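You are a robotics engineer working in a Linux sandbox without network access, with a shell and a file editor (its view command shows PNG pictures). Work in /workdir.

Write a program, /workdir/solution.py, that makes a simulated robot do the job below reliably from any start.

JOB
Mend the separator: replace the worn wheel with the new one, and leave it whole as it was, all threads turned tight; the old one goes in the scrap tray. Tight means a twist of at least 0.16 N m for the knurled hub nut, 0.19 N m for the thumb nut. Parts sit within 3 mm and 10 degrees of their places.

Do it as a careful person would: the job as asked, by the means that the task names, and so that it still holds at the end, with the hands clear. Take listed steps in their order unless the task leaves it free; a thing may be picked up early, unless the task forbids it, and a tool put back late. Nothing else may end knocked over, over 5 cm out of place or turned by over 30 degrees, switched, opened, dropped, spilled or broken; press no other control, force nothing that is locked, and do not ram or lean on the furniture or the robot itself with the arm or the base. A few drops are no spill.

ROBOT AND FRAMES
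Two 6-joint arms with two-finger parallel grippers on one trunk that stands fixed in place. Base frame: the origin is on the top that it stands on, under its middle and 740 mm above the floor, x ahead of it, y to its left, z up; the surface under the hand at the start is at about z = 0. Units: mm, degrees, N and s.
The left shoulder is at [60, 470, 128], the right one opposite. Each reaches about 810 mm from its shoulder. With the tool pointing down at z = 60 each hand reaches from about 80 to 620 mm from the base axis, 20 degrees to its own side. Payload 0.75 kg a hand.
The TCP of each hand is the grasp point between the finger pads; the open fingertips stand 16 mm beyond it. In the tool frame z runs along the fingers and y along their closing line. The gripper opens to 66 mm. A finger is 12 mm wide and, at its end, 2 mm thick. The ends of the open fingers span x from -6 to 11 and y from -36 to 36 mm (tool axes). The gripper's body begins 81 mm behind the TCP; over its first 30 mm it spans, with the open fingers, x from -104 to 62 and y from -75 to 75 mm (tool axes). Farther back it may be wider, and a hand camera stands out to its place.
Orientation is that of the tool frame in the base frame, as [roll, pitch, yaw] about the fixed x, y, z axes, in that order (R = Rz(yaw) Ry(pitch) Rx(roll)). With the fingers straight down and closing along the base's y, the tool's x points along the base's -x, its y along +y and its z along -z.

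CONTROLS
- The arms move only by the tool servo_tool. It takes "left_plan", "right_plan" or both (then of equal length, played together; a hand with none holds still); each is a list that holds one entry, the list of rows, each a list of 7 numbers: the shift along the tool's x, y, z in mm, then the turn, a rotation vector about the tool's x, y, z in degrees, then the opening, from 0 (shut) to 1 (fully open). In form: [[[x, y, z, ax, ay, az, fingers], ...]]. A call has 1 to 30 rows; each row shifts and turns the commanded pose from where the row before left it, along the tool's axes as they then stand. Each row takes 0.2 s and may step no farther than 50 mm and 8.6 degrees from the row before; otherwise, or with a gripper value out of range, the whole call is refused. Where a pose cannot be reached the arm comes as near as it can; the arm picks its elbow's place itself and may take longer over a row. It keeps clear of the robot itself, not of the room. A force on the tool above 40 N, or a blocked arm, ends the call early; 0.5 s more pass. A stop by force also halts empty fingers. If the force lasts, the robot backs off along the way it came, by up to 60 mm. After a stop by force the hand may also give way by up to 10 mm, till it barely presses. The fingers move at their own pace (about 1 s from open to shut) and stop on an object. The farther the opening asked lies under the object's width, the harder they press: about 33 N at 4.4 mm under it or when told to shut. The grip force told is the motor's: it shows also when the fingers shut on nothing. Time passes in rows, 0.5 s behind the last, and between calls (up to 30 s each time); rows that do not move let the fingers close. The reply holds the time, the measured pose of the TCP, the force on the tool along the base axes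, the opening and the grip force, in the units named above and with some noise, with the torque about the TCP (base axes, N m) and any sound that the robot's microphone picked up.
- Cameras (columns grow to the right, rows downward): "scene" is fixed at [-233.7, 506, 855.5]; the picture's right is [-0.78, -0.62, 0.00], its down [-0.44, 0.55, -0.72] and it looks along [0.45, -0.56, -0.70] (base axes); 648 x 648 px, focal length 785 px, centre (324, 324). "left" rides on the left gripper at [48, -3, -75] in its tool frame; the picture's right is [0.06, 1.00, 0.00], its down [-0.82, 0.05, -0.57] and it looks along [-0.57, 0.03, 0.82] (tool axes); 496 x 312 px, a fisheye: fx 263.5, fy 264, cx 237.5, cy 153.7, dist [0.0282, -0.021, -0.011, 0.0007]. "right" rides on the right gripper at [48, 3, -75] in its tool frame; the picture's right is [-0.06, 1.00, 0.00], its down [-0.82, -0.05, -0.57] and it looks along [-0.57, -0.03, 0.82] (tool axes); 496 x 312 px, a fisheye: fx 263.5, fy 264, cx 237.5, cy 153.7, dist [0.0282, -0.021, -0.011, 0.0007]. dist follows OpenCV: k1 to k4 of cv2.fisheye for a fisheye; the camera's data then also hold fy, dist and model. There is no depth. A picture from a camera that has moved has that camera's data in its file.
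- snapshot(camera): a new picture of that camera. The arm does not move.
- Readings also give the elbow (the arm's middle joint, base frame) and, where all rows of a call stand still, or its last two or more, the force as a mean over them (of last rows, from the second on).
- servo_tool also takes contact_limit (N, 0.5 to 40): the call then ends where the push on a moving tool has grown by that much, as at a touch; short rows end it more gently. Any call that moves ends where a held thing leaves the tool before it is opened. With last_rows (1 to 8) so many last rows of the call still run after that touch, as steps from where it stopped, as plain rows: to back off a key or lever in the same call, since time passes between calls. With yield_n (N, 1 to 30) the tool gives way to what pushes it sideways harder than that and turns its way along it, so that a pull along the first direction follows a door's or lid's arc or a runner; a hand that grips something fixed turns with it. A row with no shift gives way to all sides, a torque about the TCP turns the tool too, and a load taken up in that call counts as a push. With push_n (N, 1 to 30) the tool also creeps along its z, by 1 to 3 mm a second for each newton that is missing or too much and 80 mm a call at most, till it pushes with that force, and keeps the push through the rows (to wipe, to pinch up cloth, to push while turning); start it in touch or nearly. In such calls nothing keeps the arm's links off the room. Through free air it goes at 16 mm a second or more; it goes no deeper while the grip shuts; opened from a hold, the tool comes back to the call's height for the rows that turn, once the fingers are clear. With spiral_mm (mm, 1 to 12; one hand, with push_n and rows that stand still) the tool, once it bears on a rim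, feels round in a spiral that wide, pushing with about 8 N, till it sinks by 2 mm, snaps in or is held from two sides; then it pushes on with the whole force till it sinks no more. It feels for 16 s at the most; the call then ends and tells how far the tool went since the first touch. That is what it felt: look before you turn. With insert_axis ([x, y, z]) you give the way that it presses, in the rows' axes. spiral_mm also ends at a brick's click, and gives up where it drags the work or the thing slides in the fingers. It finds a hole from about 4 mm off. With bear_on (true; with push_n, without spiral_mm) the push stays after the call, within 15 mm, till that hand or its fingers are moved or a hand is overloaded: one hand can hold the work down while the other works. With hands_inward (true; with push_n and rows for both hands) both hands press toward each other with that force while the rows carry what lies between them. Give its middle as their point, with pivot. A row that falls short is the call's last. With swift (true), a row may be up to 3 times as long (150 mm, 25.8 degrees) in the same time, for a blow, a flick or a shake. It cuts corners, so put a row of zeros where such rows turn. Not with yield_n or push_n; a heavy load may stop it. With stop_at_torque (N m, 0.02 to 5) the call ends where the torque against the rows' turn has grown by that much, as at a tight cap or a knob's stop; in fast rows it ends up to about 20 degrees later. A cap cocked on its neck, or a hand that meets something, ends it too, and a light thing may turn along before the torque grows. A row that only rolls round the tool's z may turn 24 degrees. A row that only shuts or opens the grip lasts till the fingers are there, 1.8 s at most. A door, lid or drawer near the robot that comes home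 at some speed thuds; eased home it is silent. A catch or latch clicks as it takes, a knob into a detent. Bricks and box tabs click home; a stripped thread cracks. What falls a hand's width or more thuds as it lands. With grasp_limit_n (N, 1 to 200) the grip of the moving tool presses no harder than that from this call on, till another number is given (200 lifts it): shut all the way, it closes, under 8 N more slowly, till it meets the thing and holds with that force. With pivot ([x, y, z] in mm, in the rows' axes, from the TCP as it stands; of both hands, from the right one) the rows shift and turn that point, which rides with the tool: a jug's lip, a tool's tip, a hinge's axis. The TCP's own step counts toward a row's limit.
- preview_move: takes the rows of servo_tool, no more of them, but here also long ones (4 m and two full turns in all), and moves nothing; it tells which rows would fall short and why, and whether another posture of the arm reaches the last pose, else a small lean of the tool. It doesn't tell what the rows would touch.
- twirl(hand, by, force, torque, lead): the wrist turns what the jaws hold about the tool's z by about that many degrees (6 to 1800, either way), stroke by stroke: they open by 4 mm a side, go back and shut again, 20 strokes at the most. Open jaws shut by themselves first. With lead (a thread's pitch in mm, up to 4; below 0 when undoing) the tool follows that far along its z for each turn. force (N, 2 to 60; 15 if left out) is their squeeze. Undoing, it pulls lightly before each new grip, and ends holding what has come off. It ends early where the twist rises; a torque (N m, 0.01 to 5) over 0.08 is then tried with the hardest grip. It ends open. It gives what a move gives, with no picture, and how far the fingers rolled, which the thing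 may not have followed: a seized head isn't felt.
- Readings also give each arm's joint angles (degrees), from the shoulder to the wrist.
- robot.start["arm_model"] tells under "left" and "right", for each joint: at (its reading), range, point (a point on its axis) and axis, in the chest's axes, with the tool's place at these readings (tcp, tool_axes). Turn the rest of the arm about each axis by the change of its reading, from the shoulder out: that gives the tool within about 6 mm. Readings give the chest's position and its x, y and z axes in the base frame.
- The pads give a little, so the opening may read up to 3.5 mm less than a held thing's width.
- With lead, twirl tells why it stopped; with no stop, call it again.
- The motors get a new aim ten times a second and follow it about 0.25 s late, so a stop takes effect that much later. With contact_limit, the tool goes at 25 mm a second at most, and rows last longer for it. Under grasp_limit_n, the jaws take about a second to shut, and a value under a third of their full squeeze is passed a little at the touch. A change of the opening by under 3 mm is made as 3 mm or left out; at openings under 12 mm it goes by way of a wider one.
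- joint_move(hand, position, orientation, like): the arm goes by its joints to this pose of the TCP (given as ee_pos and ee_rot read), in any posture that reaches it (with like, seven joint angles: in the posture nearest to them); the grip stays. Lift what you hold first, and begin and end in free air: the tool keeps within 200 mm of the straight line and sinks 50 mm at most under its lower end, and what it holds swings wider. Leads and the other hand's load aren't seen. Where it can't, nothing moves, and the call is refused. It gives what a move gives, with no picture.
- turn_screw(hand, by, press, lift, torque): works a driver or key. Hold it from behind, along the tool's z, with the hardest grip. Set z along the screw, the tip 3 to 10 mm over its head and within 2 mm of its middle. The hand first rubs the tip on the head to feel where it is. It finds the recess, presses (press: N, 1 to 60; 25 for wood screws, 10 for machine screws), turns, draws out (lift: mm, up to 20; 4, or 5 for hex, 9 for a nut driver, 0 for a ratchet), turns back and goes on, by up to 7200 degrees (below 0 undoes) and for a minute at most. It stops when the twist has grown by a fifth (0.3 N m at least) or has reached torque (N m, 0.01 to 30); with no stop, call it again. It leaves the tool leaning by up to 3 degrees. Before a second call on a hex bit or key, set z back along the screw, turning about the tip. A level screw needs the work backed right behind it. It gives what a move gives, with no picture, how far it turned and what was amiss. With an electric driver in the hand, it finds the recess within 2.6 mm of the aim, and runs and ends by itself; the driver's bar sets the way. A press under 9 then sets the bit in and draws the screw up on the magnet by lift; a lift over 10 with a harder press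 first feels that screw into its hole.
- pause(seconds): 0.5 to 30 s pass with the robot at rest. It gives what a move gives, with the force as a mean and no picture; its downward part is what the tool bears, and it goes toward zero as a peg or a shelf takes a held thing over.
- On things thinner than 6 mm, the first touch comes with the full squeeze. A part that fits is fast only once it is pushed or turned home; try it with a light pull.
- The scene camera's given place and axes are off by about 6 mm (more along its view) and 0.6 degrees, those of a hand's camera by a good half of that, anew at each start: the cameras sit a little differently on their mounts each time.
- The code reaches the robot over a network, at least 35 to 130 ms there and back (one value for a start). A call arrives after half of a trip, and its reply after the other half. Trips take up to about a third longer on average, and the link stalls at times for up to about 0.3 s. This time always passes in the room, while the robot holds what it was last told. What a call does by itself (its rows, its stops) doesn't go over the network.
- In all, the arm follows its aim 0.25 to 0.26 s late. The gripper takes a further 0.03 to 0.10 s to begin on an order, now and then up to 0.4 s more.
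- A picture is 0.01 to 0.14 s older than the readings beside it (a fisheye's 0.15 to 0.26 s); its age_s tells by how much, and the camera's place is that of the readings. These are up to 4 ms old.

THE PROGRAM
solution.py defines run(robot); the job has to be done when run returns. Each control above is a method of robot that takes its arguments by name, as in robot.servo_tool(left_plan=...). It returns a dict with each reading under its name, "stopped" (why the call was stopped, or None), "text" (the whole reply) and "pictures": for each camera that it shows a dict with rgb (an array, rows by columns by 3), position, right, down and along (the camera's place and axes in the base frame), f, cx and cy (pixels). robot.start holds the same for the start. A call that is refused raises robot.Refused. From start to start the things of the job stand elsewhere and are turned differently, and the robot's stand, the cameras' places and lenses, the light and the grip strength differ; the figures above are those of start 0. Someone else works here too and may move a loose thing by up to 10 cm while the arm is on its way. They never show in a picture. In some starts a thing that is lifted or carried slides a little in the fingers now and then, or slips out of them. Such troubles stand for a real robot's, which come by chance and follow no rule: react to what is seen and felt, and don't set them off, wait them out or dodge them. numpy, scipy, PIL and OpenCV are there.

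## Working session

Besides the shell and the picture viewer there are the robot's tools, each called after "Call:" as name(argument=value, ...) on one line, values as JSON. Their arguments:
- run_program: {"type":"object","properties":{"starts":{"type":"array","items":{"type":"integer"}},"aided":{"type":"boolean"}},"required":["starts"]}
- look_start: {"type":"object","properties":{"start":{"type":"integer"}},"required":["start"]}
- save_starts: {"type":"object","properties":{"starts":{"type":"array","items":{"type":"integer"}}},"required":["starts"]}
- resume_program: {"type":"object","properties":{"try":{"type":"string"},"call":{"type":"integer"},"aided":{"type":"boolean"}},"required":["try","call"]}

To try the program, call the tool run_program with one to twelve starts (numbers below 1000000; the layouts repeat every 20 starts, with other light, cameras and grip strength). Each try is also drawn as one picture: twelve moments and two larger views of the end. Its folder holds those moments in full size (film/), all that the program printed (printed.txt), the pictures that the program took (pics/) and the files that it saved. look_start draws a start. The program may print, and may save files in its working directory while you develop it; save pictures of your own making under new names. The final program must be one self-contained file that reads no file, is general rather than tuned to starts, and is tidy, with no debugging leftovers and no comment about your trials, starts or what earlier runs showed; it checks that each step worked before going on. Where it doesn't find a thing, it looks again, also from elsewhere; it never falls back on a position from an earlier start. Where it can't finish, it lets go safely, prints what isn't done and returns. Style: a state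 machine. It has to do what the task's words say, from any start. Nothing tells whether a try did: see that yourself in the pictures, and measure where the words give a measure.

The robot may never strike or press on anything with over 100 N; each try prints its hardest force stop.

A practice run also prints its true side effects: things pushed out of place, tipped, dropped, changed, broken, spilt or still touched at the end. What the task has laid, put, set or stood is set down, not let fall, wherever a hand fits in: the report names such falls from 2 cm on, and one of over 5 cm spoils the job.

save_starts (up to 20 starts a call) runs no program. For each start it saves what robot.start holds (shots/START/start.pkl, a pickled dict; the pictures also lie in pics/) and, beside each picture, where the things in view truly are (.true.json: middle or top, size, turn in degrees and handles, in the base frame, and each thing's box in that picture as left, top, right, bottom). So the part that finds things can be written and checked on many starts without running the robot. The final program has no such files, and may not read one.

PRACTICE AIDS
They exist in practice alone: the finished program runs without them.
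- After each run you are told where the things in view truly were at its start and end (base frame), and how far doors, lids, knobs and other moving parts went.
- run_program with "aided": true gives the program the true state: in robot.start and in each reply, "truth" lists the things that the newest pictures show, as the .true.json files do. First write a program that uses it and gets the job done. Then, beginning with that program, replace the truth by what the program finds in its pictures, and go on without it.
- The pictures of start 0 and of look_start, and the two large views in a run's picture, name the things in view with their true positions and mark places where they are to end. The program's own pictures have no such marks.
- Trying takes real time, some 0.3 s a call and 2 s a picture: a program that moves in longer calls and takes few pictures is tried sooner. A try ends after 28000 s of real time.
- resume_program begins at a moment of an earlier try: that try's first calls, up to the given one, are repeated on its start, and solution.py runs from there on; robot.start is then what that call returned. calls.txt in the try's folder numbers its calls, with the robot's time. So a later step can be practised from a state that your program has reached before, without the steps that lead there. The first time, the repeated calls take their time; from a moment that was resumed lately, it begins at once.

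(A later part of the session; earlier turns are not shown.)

```bash
cd /workdir; cat src/a_head.py src/b_geom.py src/c_shape.py src/d_parts.py
```

```text
"""Mend the screw separator: take it apart, change the wheel, and build it up again.

The hand cameras do all the measuring. Edge models of the separator, of its parts and of the
robot's own fingers are fitted to their pictures; the same fits calibrate each arm's joints and
camera mount. Units are mm, degrees, N and s; a pose is a 4 x 4 matrix.
"""
from collections import Counter
from dataclasses import dataclass
from functools import cached_property
from itertools import chain, islice, product

import cv2
import numpy as np
from scipy.spatial.transform import Rotation


# ---------------------------------------------------------------------------------- geometry

def rot(turn):
    """Rotation matrix of a rotation vector."""
    return cv2.Rodrigues(np.radians(np.asarray(turn, float)))[0]


def rotvec(matrix):
    return Rotation.from_matrix(matrix[:3, :3]).as_rotvec(degrees=True)


def pose(place=(0, 0, 0), turn=(0, 0, 0)):
    matrix = np.eye(4)
    matrix[:3, :3] = rot(turn)
    matrix[:3, 3] = place
    return matrix


def upright(place, yaw=0.0):
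    return pose(place, (0, 0, yaw))


def hand_down(place, yaw=0.0, tilt=(0, 0, 0)):
    """Tool pose with the fingers down; at yaw 0 its camera looks ahead of the robot."""
    return upright(place, yaw) @ np.diag([-1.0, 1.0, -1.0, 1.0]) @ pose(turn=tilt)


def inverse(matrix):
    out = np.eye(4)
    out[:3, :3] = matrix[:3, :3].T
    out[:3, 3] = -matrix[:3, :3].T @ matrix[:3, 3]
    return out


def carry(matrix, points):
    return np.asarray(points, float) @ matrix[:3, :3].T + matrix[:3, 3]


def shifted(matrix, shift=(0, 0, 0), turn=(0, 0, 0)):
    """The pose moved along, and turned in place about, the axes of the frame it is given in."""
    out = matrix.copy()
    out[:3, :3] = rot(turn) @ matrix[:3, :3]
    out[:3, 3] += shift
    return out


def difference(to, start):
    """Shift and turn that lead from one pose to another, for `shifted`."""
    return np.r_[to[:3, 3] - start[:3, 3], rotvec(to[:3, :3] @ start[:3, :3].T)]


def wrap(angle, period=360.0):
    return (angle + period / 2) % period - period / 2


def yaw_of(matrix):
    """Turn about the vertical, of an upright thing or of a hand that points down."""
    return float(np.degrees(np.arctan2(-matrix[0, 1], matrix[1, 1])))


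def lean_of(matrix):
    return float(np.degrees(np.arccos(np.clip(matrix[2, 2], -1, 1))))


def tilt_of(tool):
    """The `tilt` that `hand_down` takes to give this pose."""
    return rotvec(inverse(hand_down((0, 0, 0), yaw_of(tool))) @ tool)


def norm(vector):
    return np.linalg.norm(vector, axis=-1)


def unit(vector):
    return vector / (norm(vector)[..., None] + 1e-12)


class Lens:
    """Pinhole or fisheye projection; `error` is focal length in percent and centre in pixels."""

    def __init__(self, data, error=(0.0, 0.0, 0.0)):
        self.focal = np.array([data["f"], data.get("fy", data["f"])]) * (1 + error[0] / 100)
        self.centre = np.array([data["cx"] + error[1], data["cy"] + error[2]])
        self.bend = data["dist"] if data.get("model") == "fisheye" else None

    def _stretch(self, angle):
        square, k = angle * angle, self.bend
        return 1 + square * (k[0] + square * (k[1] + square * (k[2] + square * k[3])))

    def project(self, points):
        if self.bend is None:
            return points[..., :2] / np.maximum(points[..., 2:], 1.0) * self.focal + self.centre
        radius = np.hypot(points[..., 0], points[..., 1]) + 1e-9
        angle = np.minimum(np.arctan2(radius, points[..., 2]), 1.4)
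        scale = angle * self._stretch(angle) / radius
        return points[..., :2] * scale[..., None] * self.focal + self.centre

    def rays(self, pixels):
        flat = (np.asarray(pixels, float) - self.centre) / self.focal
        if self.bend is None:
            return unit(np.concatenate([flat, np.ones_like(flat[..., :1])], -1))
        radius = norm(flat) + 1e-9
        angle = radius
        for _ in range(6):
            angle = radius / self._stretch(angle)
        side = flat * (np.sin(angle) / radius)[..., None]
        return np.concatenate([side, np.cos(angle)[..., None]], -1)


# ------------------------------------------------------------------------------- edge models

GREY, RED, WARM, COLD = range(4)            # picture channels in which an edge is sought
ANY, FAR, NEAR = 0, -1, 1                   # on which side an edge counts, for an eye above it
DARK, BLACK, EITHER = (GREY, -1), (RED, -1), (GREY, 0)
AMBER, BLUE, DULL = (WARM, 1), (COLD, 1), (WARM, -1)


class Shape:
    """A rigid thing: points on its edges, and solids that hide what lies behind them.

    An edge's `look` is a channel and whether its inner side is higher (1) or lower (-1) in it.
    """

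    def __init__(self):
        self.edges = np.zeros((0, 13))      # point, tangent, outward, channel, sign, side, weight
        self.walls = []                     # upright cylinders, whose outline depends on the eye
        self.drums = []
        self.boxes = []

    @staticmethod
    def _rows(points, tangents, outward, look, side, weight):
        rows = np.empty((len(points), 13))
        rows[:, 0:3], rows[:, 3:6], rows[:, 6:9] = points, tangents, outward
        rows[:, 9:] = (*look, side, weight)
        return rows

    @classmethod
    def _straight(cls, start, end, outward, look, side, weight, step):
        start, end = np.array(start, float), np.array(end, float)
        count = max(2, int(norm(end - start) / step))
        points = start + np.outer((np.arange(count) + 1) / (count + 1), end - start)
        return cls._rows(points, unit(end - start), outward, look, side, weight)

    def line(self, start, end, outward, look, side=ANY, weight=1.0, step=4.0):
        rows = self._straight(start, end, outward, look, side, weight, step)
        self.edges = np.vstack([self.edges, rows])
        return self

    def rim(self, radius, z, look, side=ANY, at=(0, 0), weight=1.0):
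        count = int(np.clip(3 * radius + 6, 12, 64))
        angle = (np.arange(count) + 0.5) * 2 * np.pi / count
        outward = np.stack([np.cos(angle), np.sin(angle), 0 * angle], 1)
        rows = self._rows(np.r_[at, z] + radius * outward, np.cross((0, 0, 1), outward), outward,
                          look, side, weight)
        self.edges = np.vstack([self.edges, rows])
        return self

    def frame(self, half_x, half_y, z, look, side=ANY, weight=1.0, corner=0.0):
        for s in (1, -1):
            x, y, cut = s * half_x, s * half_y, s * corner
            self.line((x, cut - y, z), (x, y - cut, z), (s, 0, 0), look, side, weight)
            self.line((cut - x, y, z), (x - cut, y, z), (0, s, 0), look, side, weight)
        return self

    def wall(self, radius, low, high, look, at=(0, 0), weight=1.0):
        self.walls.append((np.array(at, float), radius, low, high, look, weight))
        return self

    def drum(self, radius, low, high, at=(0, 0)):
        self.drums.append((*at, radius, low, high))
        return self

    def box(self, low, high):
        self.boxes.append((np.array(low, float), np.array(high, float)))
        return self

    def outline(self, eye):
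        """The edge points that count when the thing is seen from `eye`."""
        way = eye - self.edges[:, :3]
        facing = (way * self.edges[:, 6:9]).sum(1) * way[:, 2]
        parts = [self.edges[self.edges[:, 11] * facing >= 0]]
        for at, radius, low, high, look, weight in self.walls:
            away = eye[:2] - at
            if norm(away) > 1.6 * radius:
                for s in (1, -1):
                    angle = np.arctan2(away[1], away[0]) + s * np.arccos(radius / norm(away))
                    outward = np.array([np.cos(angle), np.sin(angle), 0])
                    foot = at + radius * outward[:2]
                    parts.append(self._straight((*foot, low), (*foot, high), outward, look, ANY,
                                                weight, 3.5))
        return np.vstack(parts)

    def hides(self, points, eye, grow=-0.4):
        """Which points lie behind this thing's solids, these grown by `grow`."""
        way = eye - points + 1e-9
        hidden = np.zeros(len(points), bool)
        for x, y, radius, low, high in self.drums:
            off = points[:, :2] - (x, y)
            a, b = (way[:, :2] ** 2).sum(1), (off * way[:, :2]).sum(1)
            root = np.sqrt(np.maximum(b * b - a * ((off ** 2).sum(1) - (radius + grow) ** 2), 0))
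            ends = (np.array([[low - grow], [high + grow]]) - points[:, 2]) / way[:, 2]
            enter = np.maximum(np.maximum((-b - root) / a, ends.min(0)), 0)
            hidden |= enter < np.minimum(np.minimum((root - b) / a, ends.max(0)), 1)
        for low, high in self.boxes:
            ends = np.stack([(low - grow - points) / way, (high + grow - points) / way])
            hidden |= np.maximum(ends.min(0).max(1), 0) < np.minimum(ends.max(0).min(1), 1)
        return hidden

    def gap(self, points):
        """The least distance from any of the points to this thing's solids."""
        gaps = [norm(np.maximum(np.maximum(low - points, points - high), 0)) for low, high in self.boxes]
        for x, y, radius, low, high in self.drums:
            aside = norm(points[:, :2] - (x, y)) - radius
            beyond = np.maximum(low - points[:, 2], points[:, 2] - high)
            gaps.append(np.hypot(np.maximum(aside, 0), np.maximum(beyond, 0)))
        return float(np.min(gaps))

    @cached_property
    def radius(self):
        return float(norm(self.corners[:, :2]).max())

    @cached_property
    def middle(self):
        return np.array([0, 0, self.corners[:, 2].max() / 2])

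    @cached_property
    def corners(self):
        """Points all round the lower and upper edges of the solids."""
        angle = np.arange(12) * np.pi / 6
        points = [np.c_[x + radius * np.cos(angle), y + radius * np.sin(angle), np.full(12, z)]
                  for x, y, radius, *heights in self.drums for z in heights]
        for low, high in self.boxes:
            counts = np.ceil((high - low) / 14).astype(int) + 1
            points.append(np.stack(np.meshgrid(*map(np.linspace, low, high, counts)), -1).reshape(-1, 3))
        return np.vstack(points)


TIP = 16.0                                  # the fingertips stand this far beyond the TCP
FULL_OPEN = 66.0
# Corners of a finger in the tool frame, with y counted outward from its gripping face.
FINGER_TIP = np.array([(-0.89, -0.1, 16.03), (6.58, -0.06, 16.06)])
FINGER_BACK = np.array([(-24.55, 6.51, -48.64), (-0.89, -0.1, 16.03)])
FINGER_FRONT = np.array([(7.94, -0.16, 20.91), (18.74, 24.22, -34.06)])


def finger_points(points, opening, side):
    return (points + (0, opening / 2, 0)) * (1, side, 1)


def fingers_shape(opening):
    shape = Shape()
    for s in (1, -1):
        shape.line(*finger_points(FINGER_TIP, opening, s), (0, -s, 0), DARK, step=1.2)
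        shape.line(*finger_points(FINGER_BACK, opening, s), (0, -s, 0), DARK, step=3.0)
        shape.line(*finger_points(FINGER_FRONT, opening, s), (0, s, 0), DARK, step=3.0)
    return shape


def hand_points(opening):
    """Points on the underside of the gripper's body, its camera and its fingers (tool frame)."""
    points = [(x, y, -81) for x in np.linspace(-104, 62, 15) for y in np.linspace(-75, 75, 13)]
    points += [(x, y, -62) for x in (36, 54, 72) for y in (-24, -8, 8, 24)]
    for up in range(0, 97, 8):
        thick = 2 + 0.44 * up
        points += [(x, s * (opening / 2 + y), TIP - up) for s in (1, -1) for y in (0, thick / 2, thick)
                   for x in (-1 - 0.3 * up, 3, 7 + 0.22 * up)]
    return np.array(points, float)


# Each thing has its origin in the middle of its underside.

POST = 52.0                                 # the guard's two posts stand this far from the spindle
STUD_TOP, SPINDLE_TOP, PIN_TOP, PLATE_TOP = 126.5, 92.5, 58.5, 50.0
PIN_ARM = 22.0                              # the drive pin stands this far toward the robot
TRAY_FLOOR = 4.0


def base_shape():
    shape = Shape().box((-47.3, -72, 0), (47.3, 72, 49.6)).drum(4, 50, SPINDLE_TOP)
    shape.box((-8, -92, 0), (8, 92, 8)).box((-72, -56, 18), (-47, -44, 32)).box((29, -6, 48), (92, 6, 64))
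    shape.frame(47.3, 72.05, 49.6, EITHER, FAR).frame(47.3, 72.05, 49.6, EITHER, NEAR, 0.6)
    for y in (POST, -POST):
        shape.drum(7, 50, 112, (0, y)).drum(3, 112, STUD_TOP, (0, y))
        shape.wall(6.9, 52, 110, EITHER, (0, y), 0.4)
    return shape


def guard_shape():
    shape = Shape().box((-27.7, -67.8, 0.4), (27.7, 67.8, 5.2)).drum(8.7, 14, 24.1).drum(6.5, 5, 14)
    shape.frame(27.65, 67.8, 5.2, AMBER, FAR).frame(27.65, 67.8, 0.45, AMBER, NEAR)
    return shape.rim(8.67, 24.1, BLACK, FAR).wall(8.67, 14, 24, BLACK)


def thumb_nut_shape():
    shape = Shape().drum(12.3, 4.7, 16).drum(8, 0, 5).wall(12.6, 5, 16, BLACK)
    shape.rim(12.3, 16, BLACK, FAR).rim(12.3, 4.7, BLACK, NEAR).rim(8, 0, BLACK, NEAR, weight=0.3)
    return shape.rim(3.22, 16, DARK, weight=2).rim(3.22, 0, DARK, weight=2)


def hub_nut_shape():
    shape = Shape().drum(14.2, 0, 16).wall(14.7, 0, 16, EITHER, weight=0.7)
    for z, side in ((16, NEAR), (0, FAR)):
        shape.rim(4.25, z, DARK, weight=2.5).rim(14.15, z, EITHER, side)
        shape.rim(14.4, z, EITHER, -side, weight=0.5)
    return shape


def collar_shape():
    shape = Shape().drum(12.3, 0, 11).wall(12.5, 0, 11, BLUE)
    for z, side in ((11, NEAR), (0, FAR)):
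        shape.rim(4.38, z, DARK, weight=2).rim(12.5, z, EITHER, side, weight=0.5).rim(12.5, z, BLUE, -side)
    return shape


def wheel_shape(radius, slots=False):
    shape = Shape().drum(27.7, 0, 10).drum(14.8, 10, 22).wall(radius, 0, 10, AMBER)
    shape.rim(4.5, 22, DARK, weight=1.5).rim(4.5, 0, DARK, weight=1.5).rim(15.15, 22, EITHER, weight=0.6)
    shape.rim(radius, 10, AMBER, FAR).rim(radius - 0.4, 0, AMBER, NEAR)
    shape.rim(radius, 10, EITHER, NEAR, weight=0.5).rim(radius, 0, EITHER, FAR, weight=0.5)
    if slots:
        shape.rim(2.5, 10, DARK, at=(-PIN_ARM, 0))
        for yaw in np.arange(22.5, 360, 45):
            for s in (1, -1):
                ends = carry(upright((0, 0, 10), yaw), [(23.5, s, 0), (28, s, 0)])
                shape.line(*ends, rot((0, 0, yaw)) @ (0, s, 0), DULL, weight=0.7)
    return shape


def tray_shape():
    shape = Shape().box((-50, -65, 0), (50, 65, TRAY_FLOOR))
    for s in (1, -1):
        shape.box((56 * s - 3, -74, 12), (56 * s + 3, 74, 30)).box((-59, 71 * s - 3, 12), (59, 71 * s + 3, 30))
    return shape.frame(53.3, 68.4, 29.8, DARK, corner=8).frame(58.6, 73.6, 29.8, DARK, weight=0.6, corner=12)


def leaflet_shape():
    """The room that is left to the leaflet behind the separator, in the separator's frame."""
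    shape = Shape()
    for z in range(0, 270, 30):
        shape.box((95 + 0.4 * z, -150, z), (230, 150, z + 30))
    return shape


def trunk_shape(shoulders):
    """The robot's camera pole and the feet of its arms."""
    shape = Shape().drum(51, 0, 58).drum(33, 58, 97)
    for z in range(97, 500, 30):
        shape.drum(19, z, z + 30, (-0.3 * (z - 90), 0))
    for x, y, _ in shoulders:
        shape.drum(110, 0, 15, (x, y)).drum(70, 0, 180, (x, y))
    return shape


SEATED, LOOSE, ASTRAY, HELD, SCRAPPED, LOST = "seated", "loose", "astray", "held", "scrapped", "lost"
ANY_TURN = tuple(sorted(range(-165, 181, 15), key=abs))
WHEEL_TURNS = (-60, 60, -75, 75, -90, 90, -105, 105, -120)      # fingers clear of both posts


@dataclass(eq=False)
class Part:
    """A loose thing, and what is known of its whereabouts."""

    name: str
    shape: Shape
    seat: tuple = (0, 0, 0)                 # its place, in the separator's frame
    hold: float = 0.0                       # the TCP's height over its origin, and its width there
    width: float = 0.0
    turns: tuple = ANY_TURN                 # the hand's yaws on it, the best first
    period: float = 0.0                     # the turn after which it looks alike; 0 if it is round
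    leans: tuple = (0,)                     # how far from upright it can come to rest
    pitch: float = 0.0                      # of a nut's thread, and the twist that makes it tight
    twist: float = 0.0
    plain: Shape = None                     # its shape without the marks that tell its turn
    colour: tuple = ((0, -300), (999, 300))     # least and most GREY and WARM
    where: str = SEATED
    pose: np.ndarray = None
    tight: bool = False

    @property
    def peg(self):
        return STUD_TOP if self.seat[2] > SPINDLE_TOP else SPINDLE_TOP

    def middle(self, placed):
        return carry(placed, self.shape.middle)

    def grounded(self, placed, level=0.0):
        """The pose, raised or sunk till the part touches a level."""
        return shifted(placed, (0, 0, level - carry(placed, self.shape.corners)[:, 2].min()))

    def rests(self, lean, yaw=0.0):
        """Its poses on the table at one lean, with its middle over the origin."""
        if lean % 180:
            yaws = np.arange(0, 180 if self.leans[-1] == 90 == lean else 360, 18)
        else:
            yaws = yaw + (np.arange(-90, 90, 7.5) if self.period == 180 else np.zeros(1))
        turned = [upright((0, 0, 0), one) @ pose(turn=(0, lean, 0)) for one in yaws]
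        return [self.grounded(shifted(one, -self.middle(one))) for one in turned]

    def grasp(self, placed, yaw, above=0.0):
        """The tool's pose on it, upright: a nut lies near the wrist's axis, all else amid the pads."""
        tool = hand_down(placed[:3, 3] + (0, 0, self.hold + above), yaw)
        return tool @ pose((-0.6 if self.pitch else -2.5, 0, 0))

    def pinch(self, placed, yaw, tilt):
        """A tool pose on it however it lies, and the width that the fingers find there."""
        tool = hand_down((0, 0, 0), yaw, (0, tilt, 0))
        _, across, along = placed[:3, 2] @ tool[:3, :3]
        height, width = self.hold - TIP + 3, self.width
        if abs(across) > 0.7:
            height, width = self.shape.middle[2], 2 * self.shape.middle[2]
        elif along > -0.4 and self.shape.drums[0][2] > self.width / 2 + 2:
            height, width = 5.0, 2 * self.shape.drums[0][2]
        tool[:3, 3] = carry(placed, (0, 0, height))
        return tool @ pose((-2.8, 0, 3 - TIP)), width
```

```bash
cd /workdir; cat src/e_vision.py
```

```text
# ------------------------------------------------------------------------------------ vision

class Picture:
    """A picture, balanced to a grey table, in the channels that the edge models use."""

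    def __init__(self, data):
        self.data = {key: value for key, value in data.items() if key != "rgb"}
        rgb = data["rgb"].astype(np.float32)
        self.height, self.width = rgb.shape[:2]
        level = rgb.mean(2)
        plain = (np.ptp(rgb, axis=2) < 0.25 * level) & (level > 0.8 * np.percentile(level, 60))
        if plain.sum() > 500:
            rgb *= 130 / np.median(rgb[plain], axis=0)
        self.rgb = rgb
        warm = 300 * (rgb[..., 0] - rgb[..., 2]) / (rgb.sum(2) + 30)
        self.channels = [rgb.mean(2), rgb[..., 0].copy(), warm, -warm]
        self.blocked = np.zeros(rgb.shape[:2], np.uint8)
        self._slopes = {}

    def block_fingers(self, lens, from_tool, opening, margin=3):
        """Mark the pixels that the hand's own fingers fill."""
        self.blocked[:] = 0
        for s in (1, -1):
            back, front = (lens.project(carry(from_tool, np.linspace(*finger_points(line, opening, s), 12)))
                           for line in (FINGER_BACK, FINGER_FRONT))
            outer = self.width * (0.5 + s)
            corners = [*back, *front, (outer, front[-1, 1] - 12), (outer, 2 * self.height),
                       back[0] + 4 * (back[0] - back[1])]
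            cv2.fillPoly(self.blocked, [np.round(corners).astype(np.int32)], 1)
        self.blocked = cv2.dilate(self.blocked, np.ones((2 * margin + 1,) * 2))

    def _index(self, pixels):
        index = np.clip(np.round(pixels), 0, (self.width - 1, self.height - 1)).astype(int)
        return index[..., 1], index[..., 0]

    def shows(self, pixels, fingers=False):
        inside = ((pixels > 3) & (pixels < (self.width - 4, self.height - 4))).all(-1)
        return inside if fingers else inside & (self.blocked[self._index(pixels)] == 0)

    def at(self, image, pixels):
        return image[self._index(pixels)]

    def agreement(self, edges, pixels, normals, blur=1.4):
        """How well the picture's slope at these pixels suits the edges, from 0 to 1."""
        result = np.zeros(pixels.shape[:-1])
        for channel in np.unique(edges[:, 9]).astype(int):
            if (channel, blur) not in self._slopes:
                soft = cv2.GaussianBlur(self.channels[channel], (0, 0), blur)
                slope = np.stack(np.gradient(soft)[::-1], -1)
                self._slopes[channel, blur] = slope / (norm(slope)[..., None] + 3.5 / blur)
            mine = edges[:, 9] == channel
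            fall = -(self.at(self._slopes[channel, blur], pixels[..., mine, :]) * normals[mine]).sum(-1)
            sign = edges[mine, 10]
            result[..., mine] = np.where(sign == 0, np.abs(fall), np.maximum(sign * fall, 0)) ** 2
        return result

    def find_edges(self, edges, pixels, normals, reach):
        """Offset and strength of the best edge along each normal, within `reach` pixels."""
        steps = np.arange(-reach - 1.5, reach + 1.51, 0.5)
        across = normals[:, None, ::-1] * (-1, 1)
        profile = np.zeros((len(pixels), len(steps)))
        for channel in np.unique(edges[:, 9]).astype(int):
            mine = edges[:, 9] == channel
            path = pixels[mine, None] + steps[:, None] * normals[mine, None]
            for side in (-1, 0, 1):
                where = (path + side * across[mine]).astype(np.float32)
                profile[mine] += cv2.remap(self.channels[channel], where, None, cv2.INTER_CUBIC,
                                           borderMode=cv2.BORDER_REPLICATE) / 3
        fall = (profile[:, :-4] - profile[:, 4:]) / 2
        fall = np.where(edges[:, 10:11] == 0, np.abs(fall), fall * edges[:, 10:11])
        before, here, after, steps = fall[:, :-2], fall[:, 1:-1], fall[:, 2:], steps[3:-3]
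        peak = (here >= before) & (here > after) & (here > 2.0)
        merit = peak * np.minimum(here, 25) * np.exp(-0.5 * (steps / (0.6 * reach)) ** 2)
        best = np.arange(len(merit)), merit.argmax(1)
        bend = np.minimum(before[best] - 2 * here[best] + after[best], -1e-6)
        offset = steps[best[1]] + np.clip(0.25 * (before[best] - after[best]) / bend, -0.5, 0.5)
        return offset, here[best] * peak[best]


def seen_edges(picture, lens, things, index):
    """Visible edge points of one of the things, with their pixels and outward normals.

    A thing is a shape with its pose in the camera's frame; a shape without solids is the fingers.
    """
    shape, placed = things[index]
    edges = shape.outline(inverse(placed)[:3, 3])
    points = carry(placed, edges[:, :3])
    pixels = lens.project(points)
    keep = np.ones(len(edges), bool)
    if picture is not None:
        keep = picture.shows(pixels, fingers=not shape.drums and not shape.boxes)
    for number, (other, where) in enumerate(things):
        back = inverse(where)
        keep &= ~other.hides(carry(back, points), back[:3, 3], -0.4 if number == index else 0.6)
    edges, pixels = edges[keep], pixels[keep]
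    along, outward = (lens.project(carry(placed, edges[:, :3] + 0.2 * edges[:, k:k + 3])) - pixels
                      for k in (3, 6))
    normals = unit(along[:, ::-1] * (1, -1))
    return edges, pixels, normals * np.where((normals * outward).sum(1) < 0, -1, 1)[:, None]


def grid(*spans):
    """All combinations of (half width, step) spans, one a row."""
    axes = [np.arange(-round(half / step), round(half / step) + 1) * step for half, step in spans]
    return np.stack(np.meshgrid(*axes, indexing="ij"), -1).reshape(-1, len(spans)).astype(float)


def fit_edges(picture, scene, mean, covariance, start=None, reaches=(5, 4, 3, 2, 2), fitted=None):
    """Fit the unknowns of `scene` to a picture, under a Gaussian prior.

    `scene` maps the unknowns to a lens and a list of things; the first `fitted` of these are
    measured, and the rest only hide them. Gives the unknowns, their covariance, and for each
    measured thing the share of its edge points that were found, and their number.
    """
    prior = np.linalg.inv(covariance)
    x = np.array(mean if start is None else start, float)
    information, support = prior, []
    for reach in reaches:
        lens, things = scene(x)
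        found, support = [], []
        for index in range(len(things) if fitted is None else fitted):
            edges, pixels, normals = seen_edges(picture, lens, things, index)
            if len(edges) == 0:
                support.append((0.0, 0))
                continue
            offset, strength = picture.find_edges(edges, pixels, normals, reach)
            weight = np.minimum(strength / 10, 1) * edges[:, 12]
            found.append((index, edges[:, :3], pixels + offset[:, None] * normals, normals, weight))
            hit = (strength > 3) & (np.abs(offset) < 1.0)
            support.append((float(hit @ edges[:, 12] / edges[:, 12].sum()), len(edges)))
        if not found:
            break

        def misfit(values):
            lens, things = scene(values)
            return np.concatenate([((lens.project(carry(things[i][1], points)) - goal) * normals).sum(1)
                                   for i, points, goal, normals, _ in found])

        error = misfit(x)
        slope = np.stack([(misfit(x + step) - error) / 0.01 for step in 0.01 * np.eye(len(x))], 1)
        trust = np.concatenate([entry[4] for entry in found]) / (0.4 * reach) ** 2
        change = np.zeros(len(x))
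        for _ in range(5):
            weight = trust / (1 + ((error + slope @ change) / (0.22 * reach)) ** 2)
            information = prior + slope.T @ (slope * weight[:, None])
            change = -np.linalg.solve(information, slope.T @ (weight * error) + prior @ (x - mean))
        x = x + change
    return x, np.linalg.inv(information), support


class View:
    """A picture with its lens and its camera's pose. Things are shapes with base-frame poses."""

    def __init__(self, picture, lens, camera):
        self.picture, self.lens, self.camera = picture, lens, camera
        self.to_camera = inverse(camera)

    def near(self, things):
        return [(shape, self.to_camera @ placed) for shape, placed in things]

    def scores(self, things, shifts, blur=1.4, most=400, anywhere=False):
        """How well the first thing lies on the picture at each of these shifts, from 0 to 1."""
        things = self.near(things)
        edges, _, normals = seen_edges(None if anywhere else self.picture, self.lens, things, 0)
        if len(edges) < 8:
            return np.zeros(len(shifts))
        edges, normals = edges[::len(edges) // most + 1], normals[::len(edges) // most + 1]
        points = carry(things[0][1], edges[:, :3]) + (shifts @ self.camera[:3, :3])[:, None]
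        pixels = self.lens.project(points)
        weight = self.picture.shows(pixels, fingers=not anywhere) * edges[:, 12]
        total = (self.picture.agreement(edges, pixels, normals, blur) * weight).sum(1)
        return total / np.maximum(weight.sum(1), 0.75 * edges[:, 12].sum())

    def search(self, shape, centre, reach, rests, count=3):
        """The likeliest of these poses, moved to within `reach` of a point, as (score, pose)."""
        grain = min(shape.radius / 14, 4.5)
        tile = min(2 * reach, 90.0)
        found = []
        for middle in centre + grid(*[(max(reach - tile / 2, 0), tile)] * 2, (0, 1)):
            ahead = carry(self.to_camera, middle)
            if ahead[2] < 0.4 * norm(ahead) or norm(middle - centre) > reach + tile / 2:
                continue
            size = norm(ahead) / self.lens.focal[0]
            blur = max(1.4, round(0.7 * grain / size))
            shifts = grid(*[(tile / 2, 1.3 * blur * size)] * 2, (0, 1))
            pixels = self.lens.project(carry(self.to_camera, middle + shifts))
            shifts = shifts[self.picture.shows(pixels, fingers=True)]
            for rest in rests if len(shifts) else ():
                scores = self.scores([(shape, shifted(rest, middle))], shifts, blur, 60, True)
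                found.append((float(scores.max()), shifted(rest, middle + shifts[scores.argmax()])))
        best = []
        for score, placed in sorted(found, key=lambda entry: -entry[0]):
            apart = all(norm(placed[:3, 3] - other[:3, 3]) > shape.radius for _, other in best)
            if apart and len(best) < count:
                best.append((score, placed))
        return best

    def colour(self, shape, placed):
        """GREY and WARM, as most of a thing shows them."""
        inside = shape.middle + 0.7 * (shape.corners - shape.middle)
        pixels = self.lens.project(carry(self.to_camera @ placed, inside))
        if self.picture.shows(pixels).any():
            pixels = pixels[self.picture.shows(pixels)]
        return np.array([np.median(self.picture.at(self.picture.channels[k], pixels)) for k in (GREY, WARM)])

    def best_turn(self, shape, placed, turns):
        """The pose, turned about its own axis to lie best on the picture."""
        poses = [placed @ upright((0, 0, 0), turn) for turn in turns]
        return max(poses, key=lambda one: self.scores([(shape, one)], np.zeros((1, 3)))[0])

    def fit(self, shape, guess, spread, others=(), start=None, pivot=None, reaches=(6, 4, 3, 2, 2)):
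        """A thing's pose, and the share of its edges that bear it out.

        `spread` tells how far it may be shifted along, and turned about, the axes of the pose
        `pivot`, which are otherwise those of the base at the guess.
        """
        pivot = pose(guess[:3, 3]) if pivot is None else pivot
        others, local = self.near(others), inverse(pivot) @ guess

        def placed(x):
            return pivot @ pose(x[:3], x[3:]) @ local

        first = np.zeros(6) if start is None else np.r_[start, 0, 0, 0]
        x, _, support = fit_edges(self.picture,
                                  lambda x: (self.lens, [(shape, self.to_camera @ placed(x)), *others]),
                                  np.zeros(6), np.diag(np.square(spread)), first, reaches, fitted=1)
        share, count = support[0]
        whole = len(seen_edges(None, self.lens, self.near([(shape, placed(x))]), 0)[0])
        return placed(x), share * min(1.0, count / (0.55 * whole + 1))
```

```bash
cd /workdir; cat src/f_arm.py
```

```text
# -------------------------------------------------------------------------------------- arms

JOINTS = [0, 1, 3, 4, 5, 6]                 # the six of the seven listed joints that move
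FRICTION = np.array([0.27, 0.64, 0.4, 0.17, 0.17, 0.22])    # how far each joint trails its command
DROOP = np.array([0, 0.55, -0.1, 0, 0.2, 0])                # and how far gravity takes it beyond it
WRIST_LIMIT = 165.0
NEAREST = {"left": 200.0, "right": 275.0}   # to the shoulder; a wall stands behind the right elbow

# An arm's calibration: its parts, and how far each may lie from nought before anything is seen.
OFFSETS, SAG, STAND = slice(0, 6), slice(6, 8), slice(8, 11)
MOUNT_SHIFT, MOUNT_TURN, LENS, SITE = slice(11, 14), slice(14, 17), slice(17, 20), slice(20, 23)
SPREAD = np.r_[1, 1.2, 1.2, 2.5, 2, 2.5, 0.4, 0.4, 1.5, 0.2, 0.2,
               3, 3, 6, 0.4, 0.4, 0.4, 0.6, 1.5, 1.5, 20, 20, 10]
SLACK = np.array([0.3, 0.3, 0.3, 0.1, 0.1, 0.1])         # what is left in any single picture


class Trouble(Exception):
    """A step can't be finished."""


def camera_pose(data):
    placed = pose(data["position"])
    axes = np.array([data["right"], data["down"], data["along"]], float).T
    placed[:3, :3] = Rotation.from_matrix(axes).as_matrix()
    return placed


class Arm:
    """One arm with its camera. Poses are true ones, as far as the calibration knows them."""

    def __init__(self, robot, side):
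        self.robot, self.side = robot, side
        start = robot.start
        model = start["arm_model"][side]
        chest = np.array(start["chest position"], float)
        self.axes = unit(np.array(model["axis"], float)[JOINTS])
        self.points = np.array(model["point"], float)[JOINTS] + chest
        self.zero = np.array(model["at"], float)[JOINTS]
        self.limits = np.array(model["range"], float)[JOINTS]
        self.tool = pose(np.array(model["tcp"]) + chest)
        self.tool[:3, :3] = Rotation.from_matrix(np.array(model["tool_axes"]).T).as_matrix()
        _, self.shoulder, elbow, _, wrist, _ = self.points
        self.upper_arm, self.forearm = norm(elbow - self.shoulder), norm(wrist - elbow)
        self.hand_length = norm(self.tool[:3, 3] - wrist)
        data = start["pictures"][side]
        self.lens_data = {key: value for key, value in data.items() if key != "rgb"}
        self.nominal_mount = inverse(self.read_pose(start)) @ camera_pose(data)
        self.values = np.zeros(len(SPREAD))
        self.covariance = np.diag(SPREAD ** 2)
        self.calibrated = False
        self.grip, self.span = 1.0, 0.0         # the opening asked for; the width last gripped
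        self.load, self.offset = None, None     # the part held, and its pose in the tool's frame
        self.take(start)
        self.command = self.joints.copy()

    # kinematics

    def chain(self, joints):
        """Tool pose at these joint angles, and how it moves with each of them."""
        placed, axes, points = np.eye(4), [], []
        for axis, point, angle in zip(self.axes, self.points, joints - self.zero):
            axes.append(placed[:3, :3] @ axis)
            points.append(placed[:3, :3] @ point + placed[:3, 3])
            link = pose(turn=axis * angle)
            link[:3, 3] = point - link[:3, :3] @ point
            placed = placed @ link
        placed = placed @ self.tool
        axes = np.array(axes)
        return placed, np.vstack([np.radians(np.cross(axes, placed[:3, 3] - points)).T, axes.T])

    def true_pose(self, joints, values=None):
        values = self.values if values is None else values
        lever = self.chain(joints)[1][2, 1:3]
        bent = joints + values[OFFSETS]
        bent[1:3] += values[SAG] * (lever + (7.5, 5.0)) / 3
        rise, roll, pitch = values[STAND]
        return pose((0, 0, rise), (roll, pitch, 0)) @ self.chain(bent)[0]

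    def solve(self, target, joints):
        """Joint angles near `joints` that give a pose."""
        for _ in range(40):
            error = difference(target, self.true_pose(joints))
            if norm(error) < 0.01:
                return joints
            slope = self.chain(joints)[1]
            step = np.linalg.solve(slope.T @ slope + 1e-3 * np.eye(6), slope.T @ error)
            joints = joints + step * min(1.0, 15 / np.abs(step).max())
        raise Trouble(f"the {self.side} hand can't reach {np.round(target[:3, 3])}")

    def bearing(self, place):
        return float(np.degrees(np.arctan2(place[1] - self.shoulder[1], place[0] - self.shoulder[0])))

    def wrist(self, placed):
        """How far the wrist is turned in a pose, counted as its yaw is."""
        return wrap(yaw_of(placed) - self.bearing(placed[:3, 3]))

    def within_reach(self, place, spare=9.0):
        """The nearest place at the same height where the hand can point down."""
        rise = place[2] + self.hand_length - self.shoulder[2]
        farthest = np.sqrt(max((self.upper_arm + self.forearm - spare) ** 2 - rise ** 2, 300.0 ** 2))
        way = place[:2] - self.shoulder[:2]
        way = unit(way) * np.clip(norm(way), NEAREST[self.side], farthest)
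        return np.r_[self.shoulder[:2] + way, place[2]]

    def reaches(self, target, spare=17.0):
        """Whether the arm can take up a pose, with something to spare in all its joints."""
        wrist = carry(target, (0, 0, -self.hand_length))
        below = wrist - (0, 0, self.hand_length)
        if (norm(self.within_reach(below, spare) - below) > 0.1
                or abs(self.wrist(target)) > WRIST_LIMIT - 8 - 0.8 * norm(tilt_of(target))):
            return False
        way = wrist - self.shoulder
        cosine = (self.forearm ** 2 + way @ way - self.upper_arm ** 2) / (2 * self.forearm * norm(way))
        slope = np.arcsin(unit(way)[2]) - np.arccos(np.clip(cosine, -1, 1))
        bend = np.degrees(np.arccos(np.r_[np.cos(slope) * unit(way[:2]), np.sin(slope)] @ target[:3, 2]))
        return 25 < bend < self.limits[4, 1] - 10

    # readings

    def read_pose(self, reply):
        placed = pose(reply[self.side + "_ee_pos"])
        placed[:3, :3] = Rotation.from_euler("xyz", reply[self.side + "_ee_rot"], degrees=True).as_matrix()
        return placed

    def take(self, reply):
        """Note the readings of a reply. The read pose tells the joints more finely than their own."""
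        rough = np.array(reply[self.side + "_joint angles"], float)[JOINTS]
        placed, slope = self.chain(rough)
        trust = slope.T * (100, 100, 100, 400, 400, 400)
        error = difference(self.read_pose(reply), placed)
        self.joints = rough + np.linalg.solve(trust @ slope + 100 * np.eye(6), trust @ error)
        self.opening = reply[self.side + "_opening"]
        self.force = np.array(reply[self.side + "_wrist_force"], float)
        self.moment = np.array(reply[self.side + "_moment"], float)
        self.stopped, self.text = reply["stopped"], reply["text"]

    @property
    def pose(self):
        return self.true_pose(self.joints)

    @property
    def place(self):
        return self.pose[:3, 3]

    @property
    def load_pose(self):
        return self.pose @ self.offset

    @property
    def trail(self):
        """How far the command is ahead of each joint, within what friction can hold."""
        return np.clip(self.command - self.joints, -1.15 * FRICTION, 1.15 * FRICTION)

    def mount(self, values):
        return self.nominal_mount @ pose(values[MOUNT_SHIFT], values[MOUNT_TURN])

    # motion

    def play(self, rows, pressing=False, **options):
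        """Run rows with the present grip. The command is taken to stay near the joints, unless
        the hand is pressing on something."""
        rows = [[*map(float, row), float(np.clip(self.grip, 0, 1))] for row in rows]
        for first in range(0, len(rows), 30):
            plan = {self.side + "_plan": [rows[first:first + 30]]}
            self.take(self.robot.servo_tool(**plan, **options))
            if self.stopped:
                break
        stopped = self.stopped
        if stopped or "push_n" in options or "out of reach" in self.text:
            self.command = self.joints + DROOP
        elif not pressing:
            self.command = self.joints + self.trail
        surprise = stopped and "asked" not in stopped and "spiral_mm" not in options
        if self.load and surprise:
            self.take(self.robot.pause(seconds=0.5))
        if self.load and self.opening < self.span - 5:
            part, self.load = self.load, None
            part.where, part.pose = LOST, self.load_pose
            raise Trouble(f"the {part.name} has slipped out of the fingers")
        if surprise:
            raise Trouble(stopped)

    def rows_to(self, goals, step):
        """Servo rows that lead the command through these joint angles on straight lines."""
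        rows, here = [], self.chain(self.command)[0]
        for goal in goals:
            start = here
            way = difference(self.chain(goal)[0], start)
            count = int(np.ceil(max(norm(way[:3]) / step, norm(way[3:]) / 8.3, 1e-6)))
            for share in np.arange(1, count + 1) / count:
                there = shifted(start, share * way[:3], share * way[3:])
                row = inverse(here) @ there
                rows.append([*row[:3, 3], *rotvec(row)])
                here = there
        self.command = goals[-1]
        return rows

    def lead(self, heading):
        """How far the command must be ahead for the joints to go this way."""
        sign = np.sign(heading) * (np.abs(heading) > 0.02)
        return np.where((sign == 0) | (self.trail * sign > FRICTION), self.trail, FRICTION * sign)

    def move(self, *targets, step=32.0, rest=0, **options):
        """Go through the poses on straight lines, leading each joint by its friction."""
        path, here = [self.joints], self.pose
        for target in targets:
            way = difference(target, here)
            for share in (0.25, 0.75, 1.0):
                path.append(self.solve(shifted(here, share * way[:3], share * way[3:]), path[-1]))
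            here = target
        goals = [path[0] + self.lead(path[1] - path[0])]
        goals += [path[k] + self.lead(path[k] - path[k - 1]) for k in range(3, len(path), 3)]
        self.play(self.rows_to(goals, step) + [np.zeros(6)] * rest, **options)

    def settle(self, target, within=0.7, height=1.2, tries=5):
        """Correct the pose until it lies this near the target, sideways and in height.

        The last millimetres are left to the elbow and the wrist, which stick the least.
        """
        for _ in range(tries):
            error = difference(target, self.pose)
            if norm(error[:2]) < within and abs(error[2]) < height and norm(error[3:]) < 1.6:
                return
            slope = self.chain(self.joints)[1]
            change = np.r_[0, 0, np.linalg.lstsq(slope[[0, 1, 2, 5], 2:], error[[0, 1, 2, 5]], 0.001)[0]]
            if norm(error - slope @ change) > 1.4:
                change = np.linalg.solve(slope, error)
            goal = self.joints + change + self.lead(change * (np.abs(change) > 0.06))
            self.play(self.rows_to([goal], 8) + [np.zeros(6)])

    def nudge(self, shift, step=3.0, **options):
        """Shift the command, whether or not the hand can follow."""
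        slope = self.chain(self.command)[1]
        goal = self.command + np.linalg.solve(slope, np.r_[shift, 0, 0, 0])
        self.play(self.rows_to([goal], step), pressing=True, **options)

    def roll(self, turn, step=24.0, rest=0, **options):
        """Turn the wrist alone, anticlockwise as seen from above."""
        count = max(1, int(np.ceil(abs(turn) / step)))
        self.command = self.command + np.r_[0, 0, 0, 0, 0, turn * np.sign(self.axes[5, 2])]
        self.play([(0, 0, 0, 0, 0, -turn / count)] * count + [np.zeros(6)] * rest, **options)

    def lower(self, target, floor, limit=6.0):
        """Go down toward a pose till the hand meets something; a stop above `floor` is tried twice."""
        for _ in range(4):
            before = self.place[2]
            self.move(target, step=3.5, contact_limit=limit)
            if not self.stopped or self.place[2] < floor or self.place[2] > before - 1:
                return

    def push(self, force, **options):
        """Go on along the fingers till the hand bears on something with this force."""
        self.play([np.zeros(6)] * 2, push_n=force, **options)

    def open(self, width=FULL_OPEN, **options):
        self.load = None
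        self.grip = width / FULL_OPEN
        self.play([np.zeros(6)], **options)

    def shut(self, force=200):
        self.grip = 0.0
        self.play([np.zeros(6)] * 2, grasp_limit_n=force)
        self.span = self.opening

    # seeing

    def view(self, data=None):
        picture = Picture(data or self.robot.snapshot(camera=self.side)["pictures"][self.side])
        lens, mount = Lens(self.lens_data, self.values[LENS]), self.mount(self.values)
        picture.block_fingers(lens, inverse(mount), self.opening)
        return View(picture, lens, self.pose @ mount)

    def learn(self, picture, things, start, reaches=(6, 4, 3, 2, 2)):
        """Improve the calibration on a picture, if most of the edges sought are found in it.

        `things` maps the calibration and the tool's pose to shapes with their base-frame poses.
        """
        known = len(self.values)
        memory = {}

        def scene(x):
            key = x[:STAND.stop].tobytes()
            if key not in memory:
                memory[key] = self.true_pose(self.joints, x)
            tool = shifted(memory[key], x[known:known + 3], x[known + 3:])
            to_camera = inverse(tool @ self.mount(x))
            return (Lens(self.lens_data, x[LENS]),
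                    [(shape, to_camera @ placed) for shape, placed in things(x, tool)])

        covariance = np.diag(np.r_[self.values * 0, SLACK] ** 2)
        covariance[:known, :known] = self.covariance
        x, covariance, support = fit_edges(picture, scene, np.r_[self.values, np.zeros(6)], covariance,
                                           np.r_[start, np.zeros(6)], reaches)
        shares, counts = np.array(support).T
        if counts.sum() < 50 or shares @ counts < 0.65 * counts.sum():
            return False
        self.values = x[:known]
        self.covariance = covariance[:known, :known] + np.diag((0.004 * SPREAD * (SPREAD < 10)) ** 2)
        return True

    def find_fingers(self, data=None):
        """Calibrate the camera's mount on the open fingers."""
        view, shape = self.view(data), fingers_shape(self.opening)
        view.picture.blocked[:] = 0
        shifts = grid((11, 1), (11, 1), (18, 2))
        scores = view.scores([(shape, self.pose)], shifts @ view.camera[:3, :3].T)
        start = self.values.copy()
        start[MOUNT_SHIFT] -= shifts[scores.argmax()]
        return self.learn(view.picture, lambda values, tool: [(shape, tool)], start, (5, 4, 3, 2, 2))
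```

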